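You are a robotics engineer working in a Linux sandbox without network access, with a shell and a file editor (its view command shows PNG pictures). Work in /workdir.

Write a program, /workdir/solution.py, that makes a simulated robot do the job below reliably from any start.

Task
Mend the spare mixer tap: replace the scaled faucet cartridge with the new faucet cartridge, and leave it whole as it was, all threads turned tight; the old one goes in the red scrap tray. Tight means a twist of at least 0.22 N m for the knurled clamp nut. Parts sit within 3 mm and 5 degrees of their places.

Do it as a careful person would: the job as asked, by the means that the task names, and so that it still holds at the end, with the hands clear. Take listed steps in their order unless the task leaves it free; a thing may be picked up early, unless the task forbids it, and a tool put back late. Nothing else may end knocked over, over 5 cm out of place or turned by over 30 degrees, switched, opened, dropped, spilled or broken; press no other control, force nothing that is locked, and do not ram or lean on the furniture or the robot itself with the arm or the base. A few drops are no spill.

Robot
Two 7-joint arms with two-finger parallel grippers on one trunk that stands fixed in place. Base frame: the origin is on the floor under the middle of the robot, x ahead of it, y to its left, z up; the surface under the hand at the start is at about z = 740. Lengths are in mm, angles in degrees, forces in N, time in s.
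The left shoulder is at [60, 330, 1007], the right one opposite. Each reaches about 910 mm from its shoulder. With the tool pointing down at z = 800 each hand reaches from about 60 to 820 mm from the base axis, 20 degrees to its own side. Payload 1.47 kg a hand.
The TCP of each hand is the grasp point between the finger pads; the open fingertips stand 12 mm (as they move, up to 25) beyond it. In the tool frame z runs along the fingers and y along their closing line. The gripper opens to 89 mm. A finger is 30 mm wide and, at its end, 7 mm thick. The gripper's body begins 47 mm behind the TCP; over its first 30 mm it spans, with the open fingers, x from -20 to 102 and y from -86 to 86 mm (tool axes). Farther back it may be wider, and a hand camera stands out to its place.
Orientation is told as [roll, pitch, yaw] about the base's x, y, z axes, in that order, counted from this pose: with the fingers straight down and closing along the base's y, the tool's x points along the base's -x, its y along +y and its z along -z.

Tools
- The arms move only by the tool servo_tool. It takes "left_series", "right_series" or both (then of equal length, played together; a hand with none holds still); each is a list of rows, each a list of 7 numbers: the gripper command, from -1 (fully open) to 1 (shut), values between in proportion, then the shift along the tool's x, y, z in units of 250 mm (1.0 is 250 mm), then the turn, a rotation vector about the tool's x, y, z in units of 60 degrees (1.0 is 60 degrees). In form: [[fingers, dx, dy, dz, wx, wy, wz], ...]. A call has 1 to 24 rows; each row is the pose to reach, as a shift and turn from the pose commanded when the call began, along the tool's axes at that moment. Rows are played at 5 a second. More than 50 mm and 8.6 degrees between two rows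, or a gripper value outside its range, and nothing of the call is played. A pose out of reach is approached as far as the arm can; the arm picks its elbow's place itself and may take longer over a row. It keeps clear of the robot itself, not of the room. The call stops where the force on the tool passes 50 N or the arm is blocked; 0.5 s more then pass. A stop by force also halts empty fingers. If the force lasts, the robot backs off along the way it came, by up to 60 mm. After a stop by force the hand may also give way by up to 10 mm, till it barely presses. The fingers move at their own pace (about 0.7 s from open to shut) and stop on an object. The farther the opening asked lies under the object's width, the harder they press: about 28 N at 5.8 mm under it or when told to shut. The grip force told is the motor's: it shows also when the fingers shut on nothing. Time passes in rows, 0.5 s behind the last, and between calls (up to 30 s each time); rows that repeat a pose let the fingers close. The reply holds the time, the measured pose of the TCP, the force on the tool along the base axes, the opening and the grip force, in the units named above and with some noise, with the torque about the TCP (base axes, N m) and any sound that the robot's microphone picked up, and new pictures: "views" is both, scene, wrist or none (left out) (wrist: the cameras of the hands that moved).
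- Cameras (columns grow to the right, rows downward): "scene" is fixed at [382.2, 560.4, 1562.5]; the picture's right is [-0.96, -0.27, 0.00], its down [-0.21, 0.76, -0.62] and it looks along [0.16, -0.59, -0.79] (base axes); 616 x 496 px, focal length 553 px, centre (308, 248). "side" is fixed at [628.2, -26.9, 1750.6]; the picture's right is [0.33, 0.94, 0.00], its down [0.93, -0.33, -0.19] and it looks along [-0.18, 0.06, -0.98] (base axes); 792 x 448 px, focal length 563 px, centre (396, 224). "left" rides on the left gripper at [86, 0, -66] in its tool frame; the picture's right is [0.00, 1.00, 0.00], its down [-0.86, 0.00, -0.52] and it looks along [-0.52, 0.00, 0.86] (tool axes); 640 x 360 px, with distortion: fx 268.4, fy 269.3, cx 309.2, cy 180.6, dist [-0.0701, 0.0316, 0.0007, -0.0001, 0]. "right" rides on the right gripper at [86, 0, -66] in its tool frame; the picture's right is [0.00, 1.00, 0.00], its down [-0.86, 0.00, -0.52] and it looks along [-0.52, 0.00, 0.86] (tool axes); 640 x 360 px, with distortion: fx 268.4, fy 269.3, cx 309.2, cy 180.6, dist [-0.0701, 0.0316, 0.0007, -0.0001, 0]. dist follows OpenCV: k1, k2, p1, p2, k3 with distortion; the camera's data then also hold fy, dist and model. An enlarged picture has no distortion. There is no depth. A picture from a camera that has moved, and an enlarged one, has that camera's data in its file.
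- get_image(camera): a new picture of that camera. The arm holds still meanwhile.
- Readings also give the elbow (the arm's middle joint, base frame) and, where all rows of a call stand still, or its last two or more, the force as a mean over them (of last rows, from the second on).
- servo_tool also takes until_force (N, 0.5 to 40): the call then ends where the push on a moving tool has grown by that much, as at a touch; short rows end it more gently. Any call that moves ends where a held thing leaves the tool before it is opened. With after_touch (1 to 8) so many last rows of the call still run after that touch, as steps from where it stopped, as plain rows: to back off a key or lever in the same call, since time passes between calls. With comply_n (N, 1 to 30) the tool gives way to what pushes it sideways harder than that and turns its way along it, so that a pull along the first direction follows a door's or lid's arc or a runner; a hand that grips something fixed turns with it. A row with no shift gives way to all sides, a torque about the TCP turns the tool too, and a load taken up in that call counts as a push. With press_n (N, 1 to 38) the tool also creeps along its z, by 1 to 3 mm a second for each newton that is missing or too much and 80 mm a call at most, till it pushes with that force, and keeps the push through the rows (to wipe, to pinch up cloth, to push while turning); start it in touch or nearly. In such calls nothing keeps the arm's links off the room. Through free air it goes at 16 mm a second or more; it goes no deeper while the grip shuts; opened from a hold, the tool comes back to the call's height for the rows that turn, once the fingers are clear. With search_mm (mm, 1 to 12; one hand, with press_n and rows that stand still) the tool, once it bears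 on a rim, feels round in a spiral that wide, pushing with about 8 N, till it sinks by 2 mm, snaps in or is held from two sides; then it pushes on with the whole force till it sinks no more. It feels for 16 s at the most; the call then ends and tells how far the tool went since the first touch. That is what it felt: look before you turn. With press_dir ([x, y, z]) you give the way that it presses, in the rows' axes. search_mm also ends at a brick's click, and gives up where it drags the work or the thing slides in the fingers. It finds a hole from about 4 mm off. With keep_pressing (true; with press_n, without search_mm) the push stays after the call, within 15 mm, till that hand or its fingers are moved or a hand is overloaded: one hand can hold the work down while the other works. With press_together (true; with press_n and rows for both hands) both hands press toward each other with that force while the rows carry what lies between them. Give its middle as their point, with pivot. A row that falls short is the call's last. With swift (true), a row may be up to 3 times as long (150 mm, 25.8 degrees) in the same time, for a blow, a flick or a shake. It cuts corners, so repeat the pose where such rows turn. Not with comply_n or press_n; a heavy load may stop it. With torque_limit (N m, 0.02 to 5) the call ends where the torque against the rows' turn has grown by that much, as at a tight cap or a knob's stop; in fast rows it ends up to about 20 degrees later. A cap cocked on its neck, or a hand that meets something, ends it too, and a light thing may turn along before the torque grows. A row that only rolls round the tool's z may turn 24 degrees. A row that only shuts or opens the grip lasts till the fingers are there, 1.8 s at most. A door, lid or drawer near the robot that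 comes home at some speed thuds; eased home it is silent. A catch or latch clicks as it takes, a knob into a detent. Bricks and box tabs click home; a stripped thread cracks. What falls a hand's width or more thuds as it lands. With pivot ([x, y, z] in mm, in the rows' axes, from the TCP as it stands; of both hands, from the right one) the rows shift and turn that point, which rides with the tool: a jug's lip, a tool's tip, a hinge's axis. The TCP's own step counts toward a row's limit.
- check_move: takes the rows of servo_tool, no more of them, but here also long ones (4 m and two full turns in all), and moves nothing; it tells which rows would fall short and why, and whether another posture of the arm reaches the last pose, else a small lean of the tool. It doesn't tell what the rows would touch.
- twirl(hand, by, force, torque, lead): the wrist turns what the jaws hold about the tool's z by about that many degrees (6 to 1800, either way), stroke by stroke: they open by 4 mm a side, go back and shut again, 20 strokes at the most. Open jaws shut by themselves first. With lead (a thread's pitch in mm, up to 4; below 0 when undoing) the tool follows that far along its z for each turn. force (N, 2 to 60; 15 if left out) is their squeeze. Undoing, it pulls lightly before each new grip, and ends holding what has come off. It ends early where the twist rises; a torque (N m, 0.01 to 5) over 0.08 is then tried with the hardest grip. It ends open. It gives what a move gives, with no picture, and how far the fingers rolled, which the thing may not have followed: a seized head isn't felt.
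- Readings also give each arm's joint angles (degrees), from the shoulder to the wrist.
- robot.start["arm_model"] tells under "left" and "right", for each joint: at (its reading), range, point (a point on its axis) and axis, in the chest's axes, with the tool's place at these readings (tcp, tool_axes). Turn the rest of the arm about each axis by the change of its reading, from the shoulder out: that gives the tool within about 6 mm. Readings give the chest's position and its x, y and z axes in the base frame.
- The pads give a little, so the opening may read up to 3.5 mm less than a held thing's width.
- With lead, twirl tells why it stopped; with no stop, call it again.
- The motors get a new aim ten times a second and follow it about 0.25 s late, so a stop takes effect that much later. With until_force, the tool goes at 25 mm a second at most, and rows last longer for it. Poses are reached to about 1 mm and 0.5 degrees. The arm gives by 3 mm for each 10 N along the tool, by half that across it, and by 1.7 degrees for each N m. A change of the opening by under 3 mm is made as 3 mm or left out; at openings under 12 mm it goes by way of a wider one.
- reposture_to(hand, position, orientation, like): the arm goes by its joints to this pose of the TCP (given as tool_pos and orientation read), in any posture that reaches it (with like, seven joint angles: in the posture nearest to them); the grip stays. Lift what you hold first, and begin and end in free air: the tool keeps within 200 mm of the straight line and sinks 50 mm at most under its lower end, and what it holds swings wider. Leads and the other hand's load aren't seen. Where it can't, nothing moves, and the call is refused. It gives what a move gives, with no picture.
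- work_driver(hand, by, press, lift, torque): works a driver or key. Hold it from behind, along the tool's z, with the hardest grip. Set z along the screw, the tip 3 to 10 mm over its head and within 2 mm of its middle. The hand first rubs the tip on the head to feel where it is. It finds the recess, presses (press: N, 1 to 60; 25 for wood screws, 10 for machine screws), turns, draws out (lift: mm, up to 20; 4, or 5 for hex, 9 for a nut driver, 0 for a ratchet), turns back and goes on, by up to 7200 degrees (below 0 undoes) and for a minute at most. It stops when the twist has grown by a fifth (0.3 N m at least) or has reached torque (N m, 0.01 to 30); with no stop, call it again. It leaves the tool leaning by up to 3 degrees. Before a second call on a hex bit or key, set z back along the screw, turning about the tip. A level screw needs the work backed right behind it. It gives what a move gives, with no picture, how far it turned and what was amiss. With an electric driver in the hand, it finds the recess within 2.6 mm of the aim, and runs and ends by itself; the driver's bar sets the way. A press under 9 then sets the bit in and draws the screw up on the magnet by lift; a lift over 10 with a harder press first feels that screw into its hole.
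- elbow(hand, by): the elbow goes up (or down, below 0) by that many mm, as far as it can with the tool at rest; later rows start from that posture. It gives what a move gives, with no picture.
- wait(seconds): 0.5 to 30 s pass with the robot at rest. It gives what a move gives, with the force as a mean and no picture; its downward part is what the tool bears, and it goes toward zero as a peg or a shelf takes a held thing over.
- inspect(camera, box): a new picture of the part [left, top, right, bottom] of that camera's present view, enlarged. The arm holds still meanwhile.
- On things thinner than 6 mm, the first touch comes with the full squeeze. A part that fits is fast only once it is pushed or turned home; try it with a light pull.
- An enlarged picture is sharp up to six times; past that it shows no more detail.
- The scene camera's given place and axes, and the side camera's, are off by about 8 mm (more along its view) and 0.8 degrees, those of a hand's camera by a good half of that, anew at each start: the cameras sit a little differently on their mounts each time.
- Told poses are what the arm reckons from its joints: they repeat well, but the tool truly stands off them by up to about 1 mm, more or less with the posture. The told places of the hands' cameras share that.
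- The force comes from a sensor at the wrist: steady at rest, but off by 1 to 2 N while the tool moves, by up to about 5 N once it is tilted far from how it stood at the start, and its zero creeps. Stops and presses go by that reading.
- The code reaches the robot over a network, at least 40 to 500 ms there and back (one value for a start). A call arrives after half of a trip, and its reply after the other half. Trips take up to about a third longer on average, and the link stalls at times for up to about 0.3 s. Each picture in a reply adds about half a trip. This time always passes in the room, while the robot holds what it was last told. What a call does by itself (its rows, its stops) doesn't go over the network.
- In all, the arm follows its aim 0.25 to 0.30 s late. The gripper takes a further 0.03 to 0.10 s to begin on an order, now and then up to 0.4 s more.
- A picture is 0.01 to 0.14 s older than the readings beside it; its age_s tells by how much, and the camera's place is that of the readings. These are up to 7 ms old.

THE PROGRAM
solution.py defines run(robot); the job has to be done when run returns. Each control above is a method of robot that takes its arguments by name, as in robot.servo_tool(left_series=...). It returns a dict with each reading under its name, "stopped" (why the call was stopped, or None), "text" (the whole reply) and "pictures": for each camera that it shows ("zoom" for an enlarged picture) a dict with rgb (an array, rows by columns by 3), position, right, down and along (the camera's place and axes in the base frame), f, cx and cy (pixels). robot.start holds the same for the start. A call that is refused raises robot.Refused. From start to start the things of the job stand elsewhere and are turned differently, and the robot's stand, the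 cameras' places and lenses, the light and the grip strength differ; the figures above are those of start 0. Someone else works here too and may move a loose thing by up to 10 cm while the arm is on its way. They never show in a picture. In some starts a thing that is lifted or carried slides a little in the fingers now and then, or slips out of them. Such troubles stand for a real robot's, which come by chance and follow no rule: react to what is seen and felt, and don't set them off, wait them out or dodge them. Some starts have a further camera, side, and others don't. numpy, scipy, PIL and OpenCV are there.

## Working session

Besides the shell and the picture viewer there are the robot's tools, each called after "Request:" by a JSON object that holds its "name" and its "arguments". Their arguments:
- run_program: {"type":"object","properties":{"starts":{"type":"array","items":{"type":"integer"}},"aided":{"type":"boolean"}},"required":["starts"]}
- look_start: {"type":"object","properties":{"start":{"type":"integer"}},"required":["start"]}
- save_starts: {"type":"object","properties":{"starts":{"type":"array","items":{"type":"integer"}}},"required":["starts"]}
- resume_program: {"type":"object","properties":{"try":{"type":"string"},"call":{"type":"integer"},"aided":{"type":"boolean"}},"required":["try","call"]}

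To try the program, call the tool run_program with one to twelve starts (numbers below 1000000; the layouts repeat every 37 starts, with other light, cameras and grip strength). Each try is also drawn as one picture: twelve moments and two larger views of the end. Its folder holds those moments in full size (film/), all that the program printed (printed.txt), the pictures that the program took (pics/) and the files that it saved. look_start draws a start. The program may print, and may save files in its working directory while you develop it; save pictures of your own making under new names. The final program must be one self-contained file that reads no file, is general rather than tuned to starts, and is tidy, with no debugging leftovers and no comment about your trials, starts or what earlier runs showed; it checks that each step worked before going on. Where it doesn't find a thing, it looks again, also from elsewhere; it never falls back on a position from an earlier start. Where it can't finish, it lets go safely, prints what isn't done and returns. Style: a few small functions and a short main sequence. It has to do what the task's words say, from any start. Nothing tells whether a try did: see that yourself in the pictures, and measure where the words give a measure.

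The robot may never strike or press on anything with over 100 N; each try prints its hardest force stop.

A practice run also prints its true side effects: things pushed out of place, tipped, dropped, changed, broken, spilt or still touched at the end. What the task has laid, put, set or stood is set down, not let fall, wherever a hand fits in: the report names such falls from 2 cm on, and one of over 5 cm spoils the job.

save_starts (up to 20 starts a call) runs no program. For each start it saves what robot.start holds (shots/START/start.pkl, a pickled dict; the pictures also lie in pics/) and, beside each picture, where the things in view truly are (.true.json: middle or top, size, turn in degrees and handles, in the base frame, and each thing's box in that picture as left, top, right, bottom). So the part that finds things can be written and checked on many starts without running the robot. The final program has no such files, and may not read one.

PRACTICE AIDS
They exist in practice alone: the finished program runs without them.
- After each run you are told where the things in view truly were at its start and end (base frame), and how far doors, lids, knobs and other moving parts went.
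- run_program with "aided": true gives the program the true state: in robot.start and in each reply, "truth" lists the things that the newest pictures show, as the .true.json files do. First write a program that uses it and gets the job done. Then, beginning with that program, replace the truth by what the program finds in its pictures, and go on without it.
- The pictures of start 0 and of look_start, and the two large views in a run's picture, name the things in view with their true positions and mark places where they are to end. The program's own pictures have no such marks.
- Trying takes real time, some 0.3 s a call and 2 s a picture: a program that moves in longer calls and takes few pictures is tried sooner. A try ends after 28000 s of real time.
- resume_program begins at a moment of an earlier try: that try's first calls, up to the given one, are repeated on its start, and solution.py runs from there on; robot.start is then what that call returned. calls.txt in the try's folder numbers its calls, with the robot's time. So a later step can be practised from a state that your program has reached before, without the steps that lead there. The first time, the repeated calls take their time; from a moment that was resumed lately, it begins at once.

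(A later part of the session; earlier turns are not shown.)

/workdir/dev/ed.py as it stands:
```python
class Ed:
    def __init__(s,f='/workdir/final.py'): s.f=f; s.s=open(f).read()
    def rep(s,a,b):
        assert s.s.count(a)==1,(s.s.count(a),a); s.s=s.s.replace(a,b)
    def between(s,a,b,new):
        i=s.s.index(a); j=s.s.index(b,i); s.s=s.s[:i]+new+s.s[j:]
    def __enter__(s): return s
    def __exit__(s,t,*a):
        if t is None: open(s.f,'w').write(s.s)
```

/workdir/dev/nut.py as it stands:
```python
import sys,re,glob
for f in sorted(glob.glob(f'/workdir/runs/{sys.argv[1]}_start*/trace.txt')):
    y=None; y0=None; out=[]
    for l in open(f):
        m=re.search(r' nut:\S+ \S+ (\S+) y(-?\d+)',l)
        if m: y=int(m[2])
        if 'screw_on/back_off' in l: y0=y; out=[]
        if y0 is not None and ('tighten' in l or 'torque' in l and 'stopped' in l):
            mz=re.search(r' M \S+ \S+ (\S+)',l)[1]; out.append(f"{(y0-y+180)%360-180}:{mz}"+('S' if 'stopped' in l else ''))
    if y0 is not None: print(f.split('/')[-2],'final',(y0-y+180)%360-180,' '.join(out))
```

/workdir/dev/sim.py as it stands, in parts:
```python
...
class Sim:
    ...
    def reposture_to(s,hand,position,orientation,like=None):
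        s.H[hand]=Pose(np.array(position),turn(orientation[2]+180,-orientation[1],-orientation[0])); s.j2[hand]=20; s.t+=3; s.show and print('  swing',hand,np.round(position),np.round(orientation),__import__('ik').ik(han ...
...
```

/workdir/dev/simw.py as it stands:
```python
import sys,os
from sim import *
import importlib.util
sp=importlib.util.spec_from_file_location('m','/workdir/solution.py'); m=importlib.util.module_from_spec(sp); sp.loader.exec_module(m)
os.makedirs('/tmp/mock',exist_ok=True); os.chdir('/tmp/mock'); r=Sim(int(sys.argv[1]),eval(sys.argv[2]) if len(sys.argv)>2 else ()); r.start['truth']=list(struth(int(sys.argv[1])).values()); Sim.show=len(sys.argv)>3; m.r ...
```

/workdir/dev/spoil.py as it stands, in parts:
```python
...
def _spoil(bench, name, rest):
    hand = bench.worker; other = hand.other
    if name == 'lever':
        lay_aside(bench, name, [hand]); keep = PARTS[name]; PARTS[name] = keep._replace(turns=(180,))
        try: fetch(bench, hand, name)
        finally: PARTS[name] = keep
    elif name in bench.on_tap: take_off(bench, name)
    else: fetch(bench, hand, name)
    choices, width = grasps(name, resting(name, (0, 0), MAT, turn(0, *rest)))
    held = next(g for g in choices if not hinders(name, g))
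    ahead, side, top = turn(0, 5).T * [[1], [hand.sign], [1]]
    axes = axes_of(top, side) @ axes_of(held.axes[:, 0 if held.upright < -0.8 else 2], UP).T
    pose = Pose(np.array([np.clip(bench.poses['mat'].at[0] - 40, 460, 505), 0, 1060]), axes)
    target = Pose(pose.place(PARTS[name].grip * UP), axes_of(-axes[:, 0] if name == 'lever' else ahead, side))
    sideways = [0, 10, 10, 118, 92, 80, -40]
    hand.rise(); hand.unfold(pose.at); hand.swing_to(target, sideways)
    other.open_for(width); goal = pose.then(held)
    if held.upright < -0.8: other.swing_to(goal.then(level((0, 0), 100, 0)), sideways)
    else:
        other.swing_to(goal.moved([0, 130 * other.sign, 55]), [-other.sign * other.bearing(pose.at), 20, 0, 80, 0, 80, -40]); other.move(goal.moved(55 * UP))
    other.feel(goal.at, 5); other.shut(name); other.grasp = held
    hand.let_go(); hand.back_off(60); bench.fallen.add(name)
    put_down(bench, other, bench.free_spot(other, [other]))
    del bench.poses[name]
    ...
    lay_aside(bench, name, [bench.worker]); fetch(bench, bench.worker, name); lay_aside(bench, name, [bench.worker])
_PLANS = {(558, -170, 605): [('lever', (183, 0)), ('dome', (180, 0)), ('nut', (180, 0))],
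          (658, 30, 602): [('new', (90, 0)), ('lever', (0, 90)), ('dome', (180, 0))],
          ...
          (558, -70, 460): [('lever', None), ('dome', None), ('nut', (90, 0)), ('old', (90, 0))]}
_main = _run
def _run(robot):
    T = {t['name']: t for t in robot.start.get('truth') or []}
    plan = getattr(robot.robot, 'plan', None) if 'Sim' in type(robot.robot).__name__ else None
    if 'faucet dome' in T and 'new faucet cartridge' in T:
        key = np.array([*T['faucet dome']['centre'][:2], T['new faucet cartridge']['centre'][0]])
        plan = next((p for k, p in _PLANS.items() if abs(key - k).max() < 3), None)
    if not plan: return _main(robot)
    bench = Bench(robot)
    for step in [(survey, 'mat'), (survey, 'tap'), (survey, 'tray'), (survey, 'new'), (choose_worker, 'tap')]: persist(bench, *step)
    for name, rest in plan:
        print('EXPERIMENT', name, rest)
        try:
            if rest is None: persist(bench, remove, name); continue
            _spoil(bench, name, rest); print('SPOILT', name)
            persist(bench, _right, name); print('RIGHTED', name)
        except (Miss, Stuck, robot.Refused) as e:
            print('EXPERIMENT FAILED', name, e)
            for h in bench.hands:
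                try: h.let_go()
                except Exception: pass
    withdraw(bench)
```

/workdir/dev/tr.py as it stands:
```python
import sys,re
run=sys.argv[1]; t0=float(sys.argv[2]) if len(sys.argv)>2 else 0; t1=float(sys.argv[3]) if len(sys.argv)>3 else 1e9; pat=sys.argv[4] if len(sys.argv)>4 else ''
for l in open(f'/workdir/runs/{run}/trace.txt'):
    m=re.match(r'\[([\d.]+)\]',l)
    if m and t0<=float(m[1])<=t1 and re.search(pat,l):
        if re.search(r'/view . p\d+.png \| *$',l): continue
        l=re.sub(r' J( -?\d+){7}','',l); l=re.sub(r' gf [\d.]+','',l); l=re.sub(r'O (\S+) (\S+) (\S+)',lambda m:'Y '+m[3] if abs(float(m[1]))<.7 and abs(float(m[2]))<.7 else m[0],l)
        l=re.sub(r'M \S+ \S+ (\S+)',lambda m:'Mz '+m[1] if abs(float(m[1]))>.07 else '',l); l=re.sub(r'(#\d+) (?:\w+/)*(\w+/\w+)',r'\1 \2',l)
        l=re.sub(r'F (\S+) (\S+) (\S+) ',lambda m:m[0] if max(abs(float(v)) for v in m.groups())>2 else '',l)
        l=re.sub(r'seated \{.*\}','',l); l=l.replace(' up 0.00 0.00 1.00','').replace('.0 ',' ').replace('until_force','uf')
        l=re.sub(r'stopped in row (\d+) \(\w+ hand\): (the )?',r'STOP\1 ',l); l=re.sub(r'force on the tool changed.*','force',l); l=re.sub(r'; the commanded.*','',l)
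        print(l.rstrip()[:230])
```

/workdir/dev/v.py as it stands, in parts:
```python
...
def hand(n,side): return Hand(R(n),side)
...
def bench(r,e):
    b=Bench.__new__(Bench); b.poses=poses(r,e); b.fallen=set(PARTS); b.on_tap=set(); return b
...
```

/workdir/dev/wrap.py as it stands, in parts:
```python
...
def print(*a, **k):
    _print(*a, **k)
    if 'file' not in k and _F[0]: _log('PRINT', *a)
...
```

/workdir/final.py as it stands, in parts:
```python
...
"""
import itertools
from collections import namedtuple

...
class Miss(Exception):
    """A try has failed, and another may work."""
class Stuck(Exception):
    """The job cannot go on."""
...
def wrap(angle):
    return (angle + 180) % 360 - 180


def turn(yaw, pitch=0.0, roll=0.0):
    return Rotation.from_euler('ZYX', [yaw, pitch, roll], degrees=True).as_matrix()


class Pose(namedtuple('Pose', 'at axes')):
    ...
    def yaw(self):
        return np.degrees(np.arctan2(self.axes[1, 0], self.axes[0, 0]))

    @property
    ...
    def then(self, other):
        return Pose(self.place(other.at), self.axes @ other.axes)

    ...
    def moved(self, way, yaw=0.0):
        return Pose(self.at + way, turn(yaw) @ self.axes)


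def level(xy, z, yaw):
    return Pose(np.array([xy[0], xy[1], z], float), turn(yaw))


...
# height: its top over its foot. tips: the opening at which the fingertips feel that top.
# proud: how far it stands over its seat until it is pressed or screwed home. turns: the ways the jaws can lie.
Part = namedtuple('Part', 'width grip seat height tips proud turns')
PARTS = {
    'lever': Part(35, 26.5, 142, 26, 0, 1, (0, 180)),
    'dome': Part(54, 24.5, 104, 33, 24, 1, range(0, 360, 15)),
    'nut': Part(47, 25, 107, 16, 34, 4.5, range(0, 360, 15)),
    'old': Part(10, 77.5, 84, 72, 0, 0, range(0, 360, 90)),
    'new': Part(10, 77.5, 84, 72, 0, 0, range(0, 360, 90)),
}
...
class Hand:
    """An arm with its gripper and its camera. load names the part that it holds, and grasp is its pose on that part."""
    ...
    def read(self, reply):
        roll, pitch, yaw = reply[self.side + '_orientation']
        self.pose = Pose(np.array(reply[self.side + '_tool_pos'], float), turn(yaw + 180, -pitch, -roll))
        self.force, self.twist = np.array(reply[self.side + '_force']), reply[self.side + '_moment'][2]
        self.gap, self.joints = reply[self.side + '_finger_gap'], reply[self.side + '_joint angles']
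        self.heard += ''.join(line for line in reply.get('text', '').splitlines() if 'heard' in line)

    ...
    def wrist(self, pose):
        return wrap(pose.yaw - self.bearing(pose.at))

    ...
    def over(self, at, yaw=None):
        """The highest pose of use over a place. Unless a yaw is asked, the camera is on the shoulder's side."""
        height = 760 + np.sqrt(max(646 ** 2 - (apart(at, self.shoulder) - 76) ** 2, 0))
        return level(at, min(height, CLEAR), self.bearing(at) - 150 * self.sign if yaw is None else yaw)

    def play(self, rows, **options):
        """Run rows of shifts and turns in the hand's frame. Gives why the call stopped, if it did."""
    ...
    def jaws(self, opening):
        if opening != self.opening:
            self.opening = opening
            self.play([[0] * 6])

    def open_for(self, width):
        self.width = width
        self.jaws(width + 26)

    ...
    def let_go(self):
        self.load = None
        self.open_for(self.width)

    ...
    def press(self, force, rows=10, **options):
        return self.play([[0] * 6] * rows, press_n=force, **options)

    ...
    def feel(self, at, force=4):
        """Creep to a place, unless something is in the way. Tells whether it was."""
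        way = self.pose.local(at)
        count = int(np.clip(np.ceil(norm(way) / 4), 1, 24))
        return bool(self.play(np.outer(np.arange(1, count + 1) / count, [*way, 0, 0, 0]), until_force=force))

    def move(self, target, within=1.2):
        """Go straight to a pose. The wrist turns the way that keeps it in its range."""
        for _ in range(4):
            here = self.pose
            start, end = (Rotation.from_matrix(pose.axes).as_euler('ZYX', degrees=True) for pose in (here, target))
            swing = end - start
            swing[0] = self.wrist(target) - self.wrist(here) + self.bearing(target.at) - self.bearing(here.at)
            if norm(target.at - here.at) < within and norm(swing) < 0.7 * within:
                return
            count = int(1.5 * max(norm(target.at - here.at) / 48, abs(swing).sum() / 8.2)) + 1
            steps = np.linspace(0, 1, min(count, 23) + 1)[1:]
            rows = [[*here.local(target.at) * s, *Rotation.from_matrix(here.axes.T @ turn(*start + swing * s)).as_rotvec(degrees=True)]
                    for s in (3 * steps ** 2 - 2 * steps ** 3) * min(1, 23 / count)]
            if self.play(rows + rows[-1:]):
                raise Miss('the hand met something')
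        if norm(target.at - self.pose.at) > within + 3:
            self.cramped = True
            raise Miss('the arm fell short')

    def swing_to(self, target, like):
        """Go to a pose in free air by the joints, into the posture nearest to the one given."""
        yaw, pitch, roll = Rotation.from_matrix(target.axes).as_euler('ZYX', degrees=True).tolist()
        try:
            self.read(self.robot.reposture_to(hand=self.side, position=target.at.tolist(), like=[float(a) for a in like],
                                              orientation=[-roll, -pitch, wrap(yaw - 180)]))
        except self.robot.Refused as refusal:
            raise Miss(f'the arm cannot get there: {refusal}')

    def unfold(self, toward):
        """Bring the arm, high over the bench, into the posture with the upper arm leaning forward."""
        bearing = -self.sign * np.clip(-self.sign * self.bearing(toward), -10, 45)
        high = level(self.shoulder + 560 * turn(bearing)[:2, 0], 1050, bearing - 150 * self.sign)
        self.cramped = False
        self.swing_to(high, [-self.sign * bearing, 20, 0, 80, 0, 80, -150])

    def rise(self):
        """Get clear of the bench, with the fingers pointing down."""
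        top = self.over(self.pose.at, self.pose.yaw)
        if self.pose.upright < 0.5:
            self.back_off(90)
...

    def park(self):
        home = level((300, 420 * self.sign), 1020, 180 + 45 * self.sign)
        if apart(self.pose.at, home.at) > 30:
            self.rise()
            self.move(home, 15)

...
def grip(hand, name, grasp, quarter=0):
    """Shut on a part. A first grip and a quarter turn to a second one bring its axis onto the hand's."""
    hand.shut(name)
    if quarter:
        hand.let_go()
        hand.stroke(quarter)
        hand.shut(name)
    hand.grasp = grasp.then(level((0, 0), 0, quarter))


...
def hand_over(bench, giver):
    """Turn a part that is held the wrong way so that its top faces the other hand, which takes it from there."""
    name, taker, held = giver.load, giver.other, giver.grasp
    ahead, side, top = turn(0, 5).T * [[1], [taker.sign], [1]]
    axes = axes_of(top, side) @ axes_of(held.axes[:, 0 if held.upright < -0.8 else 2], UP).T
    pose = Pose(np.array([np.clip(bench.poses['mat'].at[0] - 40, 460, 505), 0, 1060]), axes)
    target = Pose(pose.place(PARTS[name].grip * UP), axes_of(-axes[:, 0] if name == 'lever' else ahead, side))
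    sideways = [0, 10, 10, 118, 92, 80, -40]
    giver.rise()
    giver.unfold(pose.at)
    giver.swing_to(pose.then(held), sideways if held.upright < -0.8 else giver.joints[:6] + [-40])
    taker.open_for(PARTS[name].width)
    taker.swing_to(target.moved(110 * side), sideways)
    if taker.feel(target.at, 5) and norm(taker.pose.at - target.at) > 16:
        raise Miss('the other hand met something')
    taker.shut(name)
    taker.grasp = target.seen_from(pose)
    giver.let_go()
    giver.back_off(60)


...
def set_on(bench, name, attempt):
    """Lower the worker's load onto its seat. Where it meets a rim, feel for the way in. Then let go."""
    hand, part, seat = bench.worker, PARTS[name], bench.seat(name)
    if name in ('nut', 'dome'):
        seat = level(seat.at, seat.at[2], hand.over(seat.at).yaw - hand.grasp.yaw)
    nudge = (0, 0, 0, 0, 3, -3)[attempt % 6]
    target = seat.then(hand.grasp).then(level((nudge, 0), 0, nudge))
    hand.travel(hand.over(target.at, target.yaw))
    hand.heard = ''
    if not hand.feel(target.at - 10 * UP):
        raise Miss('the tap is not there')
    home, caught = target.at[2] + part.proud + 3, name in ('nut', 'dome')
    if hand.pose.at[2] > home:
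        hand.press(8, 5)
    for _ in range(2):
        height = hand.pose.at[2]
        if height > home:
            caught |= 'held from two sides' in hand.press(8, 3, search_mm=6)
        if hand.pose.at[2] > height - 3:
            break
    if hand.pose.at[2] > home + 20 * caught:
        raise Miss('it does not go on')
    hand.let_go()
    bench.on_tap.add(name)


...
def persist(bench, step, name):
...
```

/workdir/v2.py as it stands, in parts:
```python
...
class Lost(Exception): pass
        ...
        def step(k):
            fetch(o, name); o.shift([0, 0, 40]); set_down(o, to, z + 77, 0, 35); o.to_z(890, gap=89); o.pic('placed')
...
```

```bash
cd /workdir/dev && cp ../final.py final_ctx5a.py && python - <<'EOF'
from ed import Ed
with Ed() as e:
    e.rep("""        return np.degrees(np.arctan2(self.axes[1, 0], self.axes[0, 0]))
""","""        return np.degrees(np.arctan2(self.axes[1, 0] - self.axes[0, 1], self.axes[0, 0] + self.axes[1, 1]))

    @property
    def lean(self):
        \"\"\"What is left of its turn after the yaw, as a level rotation vector.\"\"\"
        return Rotation.from_matrix(self.axes @ turn(-self.yaw)).as_rotvec(degrees=True)
""")
    e.between("    def move(self, target, within=1.2):","    def park(self):",'''    def move(self, target, within=1.2):
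        """Go straight to a pose. The wrist turns the way that keeps it in its range."""
        for _ in range(5):
            here = self.pose
            way, tip = target.at - here.at, target.lean - here.lean
            swing = self.wrist(target) - self.wrist(here) + self.bearing(target.at) - self.bearing(here.at)
            angle = norm(tip) + abs(swing)
            if norm(way) < within and np.hypot(norm(tip), swing) < 0.7 * within:
                return
            count = int(1.5 * max(norm(way) / 48, angle / 8.2)) + 1
            steps, rows = np.linspace(0, 1, min(count, 23) + 1)[1:], []
            for share in (3 * steps ** 2 - 2 * steps ** 3) * min(1, 23 / count):
                axes = Rotation.from_rotvec(here.lean + share * tip, degrees=True).as_matrix() @ turn(here.yaw + share * swing)
                rows.append([*share * way @ here.axes, *Rotation.from_matrix(here.axes.T @ axes).as_rotvec(degrees=True)])
            if self.play(rows + rows[-1:]):
                raise Miss('the hand met something')
        if norm(target.at - self.pose.at) > within + 3:
            self.cramped = True
            raise Miss('the arm fell short')

    def unfold(self, toward):
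        """Bring the arm, high over the bench, into the posture with the upper arm leaning forward, if it finds a way."""
        bearing = -self.sign * np.clip(-self.sign * self.bearing(toward), -10, 45)
        x, y = self.shoulder + 560 * turn(bearing)[:2, 0]
        self.cramped = False
        with contextlib.suppress(self.robot.Refused):
            self.read(self.robot.reposture_to(hand=self.side, position=[x, y, 1050], orientation=[0, 0, bearing + 30 * self.sign],
                                              like=[-self.sign * bearing, 20, 0, 80, 0, 80, -150]))

    def rise(self):
        """Get clear of the bench and of the other hand, with the fingers pointing down."""
        if self.pose.upright < 0.5:
            self.move(self.pose.then(level((0, 0), 130, 0)), 10)
            self.move(self.over(self.pose.at), 6)
        top = self.over(self.pose.at, self.pose.yaw)
        if self.pose.at[2] < top.at[2] - 6:
            self.move(top, 6)

''')
    e.rep("import itertools\n","import contextlib\nimport itertools\n")
    e.between("    sideways = [0, 10, 10, 118, 92, 80, -40]","    if taker.feel(target.at, 5)",'''    giver.rise()
    giver.unfold(pose.at)
    giver.move(pose.then(held))
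    taker.open_for(PARTS[name].width)
    taker.move(target.moved(220 * side), 6)
    taker.move(target.moved(50 * side))
''')
    e.rep("Part = namedtuple('Part', 'width grip seat height tips proud turns')","Part = namedtuple('Part', 'width grip seat height tips proud perch turns')")
    e.rep("""# proud: how far it stands over its seat until it is pressed or screwed home. turns: the ways the jaws can lie.""",
"""# proud: how far it stands over its seat until it is pressed or screwed home. perch: how far, when it rests on a rim.
# turns: the ways the jaws can lie.""")
    e.rep("0, 1, (0, 180))","0, 1, 10, (0, 180))"); e.rep("24, 1, range","24, 1, 17, range"); e.rep("34, 4.5, range","34, 4.5, 14, range")
    e.rep("'old': Part(10, 77.5, 84, 72, 0, 0, range","'old': Part(10, 77.5, 84, 72, 0, 0, 34, range"); e.rep("'new': Part(10, 77.5, 84, 72, 0, 0, range","'new': Part(10, 77.5, 84, 72, 0, 0, 34, range")
    e.between("    home, caught = target.at[2] + part.proud + 3","    hand.let_go()\n    bench.on_tap.add(name)",'''    if hand.pose.at[2] > target.at[2] + part.proud + 3:
        hand.press(8, 5)
    rim, caught = target.at[2] + part.perch - 4, name in ('nut', 'dome')
    for _ in range(2):
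        height = hand.pose.at[2]
        if height > rim:
            caught |= 'held from two sides' in hand.press(8, 3, search_mm=6)
        if hand.pose.at[2] > height - 3:
            break
    if hand.pose.at[2] > rim + 15 * caught:
        raise Miss('it does not go on')
''')
with Ed('/workdir/dev/spoil.py') as e:
    e.between("    sideways = ","    other.feel(","""    hand.rise(); hand.unfold(pose.at); hand.move(target)
    other.open_for(width); goal = pose.then(held); up = goal.then(level((0, 0), 55, 0))
    other.move(up.moved(-170 * side), 6); other.move(up)
""")
    e.rep("""                try: h.let_go()
                except Exception: pass
""","""                pass
            break
""")
EOF
grep -n "swing_to" ../final.py spoil.py; cd .. && cat final.py dev/wrap.py dev/spoil.py > solution.py && cd tmp && (python ../dev/simw.py 14 '[]' > a.txt 2>&1; python ../dev/simw.py 15 '[]' >> a.txt 2>&1 ) & (cd /workdir/tmp; sleep 3; python ../dev/simw.py 12; python ../dev/simw.py 19) ; wait; cat /workdir/tmp/a.txt
```

```text
EXPERIMENT lever (183, 0)
SPOILT lever
RIGHTED lever
EXPERIMENT dome (180, 0)
SPOILT dome
RIGHTED dome
EXPERIMENT nut (180, 0)
SPOILT nut
RIGHTED nut
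time 816.800000000027
EXPERIMENT new (90, 0)
SPOILT new
RIGHTED new
EXPERIMENT lever (0, 90)
SPOILT lever
RIGHTED lever
EXPERIMENT dome (180, 0)
SPOILT dome
RIGHTED dome
time 785.5000000000227
EXPERIMENT lever (183, 0)
SPOILT lever
RIGHTED lever
EXPERIMENT dome (90, 0)
SPOILT dome
RIGHTED dome
EXPERIMENT new (90, 0)
SPOILT new
RIGHTED new
time 754.0000000000196
EXPERIMENT lever None
EXPERIMENT dome None
EXPERIMENT nut (90, 0)
SPOILT nut
RIGHTED nut
EXPERIMENT old (90, 0)
SPOILT old
RIGHTED old
time 583.9999999999973
```

```bash
cd /workdir && python dev/tr.py 011_start16 55 100 | cut -c1-190; python dev/tr.py 011_start3 268 282 | cut -c1-190; python dev/tr.py 011_start19 225 245 | cut -c1-200
```

```text
[55.0] #29 take_off/feel r 10 uf=5 P 610.6 -119.1 877.8 Y -0.4  gap 79.5 |
[56.7] #30 shut/jaws r 1  P 610.4 -119.4 877.6 Y -0.4  gap 53.9 |
[57.9] #31 open_for/jaws r 1  P 610.4 -119.4 877.6 Y -0.4  gap 80.3 |
[59.4] #32 grip/stroke r 4  P 610.4 -119 877.7 Y -90.5  gap 80.3 |
[61.1] #33 shut/jaws r 1  P 609.1 -118.6 877.6 Y -90.4 F -2.3 0.3 0.7  gap 53.9 |
[62.1] #34 grip/shut r 2  P 609.1 -118.6 877.6 Y -90.4 F -2.2 0 0.7  gap 53.9 |
[63.1] #35 grip/shut r 2  P 609.1 -118.6 877.6 Y -90.4  gap 53.9 |
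[65.7] #36 take_off/feel r 10 uf=25 P 609 -118.7 917.5 Y -90.5  gap 53.9 |  dome:608 -120 909 y-90 t0 heard: pop
[67.4] #37 rise/move r 3  P 608.9 -119.1 970.5 Y -90.5  gap 53.9 |  dome:608 -120 962 y-90 t0
[69.0] #38 travel/stroke r 4  P 608.9 -118.6 970.1 Y -8.9  gap 53.9 |  dome:609 -119 961 y-8 t0
[71.7] #39 travel/move r 12  P 541 -437.6 971.2 Y -42.5  gap 0 |  dome:544 -420 764 y-38 t0 heard: thud STOP11 held thing left the tool
[71.7] PRINT remove dome: the fingers are empty
[71.7]   > spot dome True p4 546.8 -421.5 748 yaw 0 s0.62
[75.6] #41 travel/move r 12  P 609 -118.5 969.6 Y -8.9  gap 0 |
[75.6]   > spot tap True p5 610.5 -119.7 748 yaw 179.5 s0.96
[77.1] #43 feel_top/jaws r 1  P 609 -118.6 969.6 Y -9  gap 33.9 |
[78.3] #44 travel/move r 3  P 609.4 -118.4 969.9 Y -0.5  gap 33.9 |
[83.1] #45 feel_top/feel r 21 uf=4 P 608.8 -118.4 896.9 Y -0.5  gap 33.9 |  STOP21 force
[83.1]   > feel_top nut 1.1  axis 609.1 -118.6 748 yaw 179.5
[84.1] #46 take_off/back_off r 2  P 609.1 -118.8 901 Y -0.5  gap 33.9 |
[85.3] #47 open_for/jaws r 1  P 609.1 -118.8 901 Y -0.5  gap 72.8 |
[86.9] #48 take_off/feel r 5 uf=5 P 609.6 -118.6 880.6 Y -0.5  gap 72.8 |
[88.6] #49 shut/jaws r 1  P 609.4 -119.5 881.2 Y -0.7 F -0.5 -3.6 1.6  gap 47.3 |  old:610 -120 868 y-90 t0
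[89.6] #50 grip/shut r 2  P 609.4 -119.5 881.2 Y -0.6 F -0.8 -1.9 2.2  gap 47.3 |
[90.6] #51 open_for/jaws r 1  P 609.4 -119.5 881.2 Y -0.6  gap 72.8 |
[92.2] #52 grip/stroke r 4  P 609.4 -119.9 881.1 Y -90.5  gap 72.8 |
[93.9] #53 shut/jaws r 1  P 609.3 -119.9 881 Y -90.4 F -1 -0.5 2.4 Mz 0.08 gap 47.3 |
[94.9] #54 open_for/jaws r 1  P 609.2 -119.9 881 Y -90.4  gap 72.8 |
[97.5] #55 regrip/stroke r 10  P 609.2 -119.7 880.9 Y 50.8  gap 72.8 |
[99.0] #56 shut/jaws r 1  P 609.2 -119.5 881.1 Y 50.8 Mz -0.08 gap 48.7 |
[268.2] #138 pick_up/feel r 12 uf=5 P 542 -391.4 825.2 Y -90.4  gap 36 |
[268.2]   > verify new p17 542.5 -390.6 748 yaw 89.5
[270.0] #140 shut/jaws r 1  P 542 -391.4 825.3 Y -90.4  gap 10 |  new:542 -392 784 y0 t0
[271.4] #141 open_for/jaws r 1  P 542 -391.4 825.3 Y -90.4  gap 36 |  new:541 -392 784 y0 t0
[272.9] #142 grip/stroke r 4  P 542.5 -392.2 826.3 Y 179.4  gap 36 |
[274.3] #143 shut/jaws r 1  P 542.5 -392.2 826.4 Y 179.6  gap 10 |
[275.9] #144 rise/move r 6  P 541.4 -391.6 947.3 Y 179.7  gap 0 |  new:542 -394 784 y0 t0 STOP4 held thing left the tool
[275.9] PRINT fit new: the fingers are empty
[277.1] #145 rise/move r 2  P 541.7 -391.8 969.7 Y 179.7  gap 0 |
[279.2] #146 travel/stroke r 7  P 541.4 -391.5 969.6 Y -37.2  gap 0 |
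[279.2]   > spot new True p18 540.8 -395 748 yaw 0 s0.66
[281.3] #148 travel/move r 3  P 541.1 -395.2 908.1 Y -37.9  gap 0 |
[281.3]   > find_lug 541.6 -395 748 yaw 87.3
[226.0] #123 take_off/feel l 10 uf=5 P 655.7 29 876.4 Y 0.4  gap 79.6 |
[227.8] #124 shut/jaws l 1  P 655.6 28.8 876.9 Y 0.5  gap 54 |  dome:658 29 869 y-90 t0 heard: pop
[229.2] #125 open_for/jaws l 1  P 655.6 28.8 876.9 Y 0.5  gap 80.3 |  dome:658 29 868 y-90 t0 heard: snap
[230.8] #126 grip/stroke l 4  P 656 29.6 877.1 Y 90.7  gap 80.3 |
[232.7] #127 shut/jaws l 1  P 658 29.6 878 Y 90.6 F 5.7 -0.2 0.1  gap 54 |
[233.9] #128 grip/shut l 2  P 658 29.6 878 Y 90.6 F 2.4 1.7 1.9  gap 54 |
[236.6] #129 take_off/feel l 10 uf=25 P 657.9 29.5 916.6 Y 90.7  gap 54 |  nut:658 31 863 y-90 t0 dome:658 29 907 y-90 t0 old:659 31 868 y-90 t0 heard: pop
[238.2] #130 rise/move l 3  P 657.1 29.3 970.7 Y 90.6  gap 21.2 |  dome:671 31 885 y-92 t37 STOP3 held thing left the tool
[238.2] PRINT EXPERIMENT FAILED dome the fingers are empty
[239.7] #131 open_for/jaws l 1  P 657.1 29.4 970.7 Y 90.6  gap 79.9 |
[244.1] #132 park/move l 18  P 299.5 419.3 1020.3 Y 45.2  gap 79.9 |
```

```bash
cd /workdir/dev && python - <<'EOF'
from ed import Ed
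with Ed('/workdir/dev/spoil.py') as e:
    e.between("_PLANS = ","_main = _run","""_PLANS = {(558, -170, 605): [('lever', (183, 0)), ('dome', (180, 0))],
          (658, 30, 602): [('new', (90, 0)), ('lever', (0, 90))],
          (658, -70, 653): [('lever', None), ('dome', (90, 0)), ('nut', (180, 0))],
          (558, -70, 460): [('lever', None), ('dome', None), ('nut', (90, 0)), ('old', (90, 0))],
          (608, -120, 568): [('lever', 'rise .5'), ('dome', 'rise .3'), ('nut', 'rise .5'), ('old', 'rise .5')],
          (658, -70, 576): [('lever', 'across .15'), ('dome', 'across .2'), ('nut', 'across .2'), ('old', 'across .25')],
          (608, -120, 622): [('lever', 'across .3'), ('dome', 'rise 1'), ('nut', 'rise 1'), ('old', 'across .6')],
          (608, -20, 520): [('lever', 'rise 1'), ('dome', 'across .1'), ('nut', 'across .1'), ('new', 'across .5')],
          (608, -170, 581): [('lever', 'across .6'), ('dome', 'across .35'), ('nut', 'across .35'), ('old', 'rise 1')],
          (608, -170, 537): [('new', 'rise 1'), ('lever', 'across .9'), ('dome', 'across .6'), ('nut', 'across .7'), ('old', 'across .9')],
          (658, 30, 714): [('new', 'rise .4'), ('lever', 'across .45'), ('dome', 'rise .7'), ('nut', 'across .5'), ('old', 'across .12')]}
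_DROP, _move = [], Hand.move
def _staged(self, target, within=1.2):
    if _DROP and self.load == _DROP[0]:
        way = target.at - self.pose.at
        if (norm(way[:2]) > 60 if _DROP[1] == 'across' else way[2] > 6 and norm(way[:2]) < 5):
            share = float(_DROP[2]); _DROP.clear()
            _move(self, self.pose.moved(share * way), 3); self.load = None
            self.jaws(self.width + 12); self.jaws(0); print('DROPPED')
            raise Miss('staged')
    return _move(self, target, within)
Hand.move = _staged
def _insist(bench, step, name):
    for attempt in range(6):
        try: return step(bench, name, attempt)
        except Miss as miss: print(f'{step.__name__} {name}: {miss}')
    raise Stuck('six tries')
""")
    e.rep("""            _spoil(bench, name, rest); print""","""            if isinstance(rest, str):
                _DROP[:] = [name, *rest.split()]
                _insist(bench, scrap if name == 'old' else _right if name == 'new' else remove, name)
                if name not in ('old', 'new'): _insist(bench, _right, name) if name in bench.fallen else None
                print('RECOVERED', name); continue
            _spoil(bench, name, rest); print""")
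    e.rep("persist(bench, _right, name); print('RIGHTED'","_insist(bench, _right, name); print('RIGHTED'")
    e.rep("""            for h in bench.hands:
                pass
            break
""","""            if any(h.load for h in bench.hands): break
            bench.on_tap.discard(name)
""")
EOF
cd .. && cat final.py dev/wrap.py dev/spoil.py > solution.py && cd tmp && python ../dev/simw.py 4 2>&1 | tail -22
```

```text
HIT right [657.9592315  -70.01337761 985.83076923] 15.799999999999955
HIT right [657.9592315  -70.01337761 985.83076923] 15.799999999999955
HIT right [657.9592315  -70.01337761 985.83076923] 15.799999999999955
HIT right [657.9592315  -70.01337761 985.83076923] 15.799999999999955
HIT right [657.9592315  -70.01337761 985.83076923] 15.799999999999955
HIT right [657.9592315  -70.01337761 985.83076923] 15.799999999999955
HIT right [657.9592315  -70.01337761 985.83076923] 15.799999999999955
HIT right [657.9592315  -70.01337761 985.83076923] 15.799999999999955
scrap old: the arm fell short
HIT right [657.9592315  -70.01337761 985.83076923] 15.830769230769079
HIT right [657.9592315  -70.01337761 985.83076923] 15.830769230769079
HIT right [657.9592315  -70.01337761 985.83076923] 15.799999999999955
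HIT right [657.9592315  -70.01337761 985.83076923] 15.799999999999955
HIT right [657.9592315  -70.01337761 985.83076923] 15.799999999999955
HIT right [657.9592315  -70.01337761 985.83076923] 15.799999999999955
HIT right [657.9592315  -70.01337761 985.83076923] 15.799999999999955
HIT right [657.9592315  -70.01337761 985.83076923] 15.799999999999955
HIT right [657.9592315  -70.01337761 985.83076923] 15.799999999999955
HIT right [657.9592315  -70.01337761 985.83076923] 15.799999999999955
scrap old: the arm fell short
EXPERIMENT FAILED old six tries
time 577.5999999999927
```

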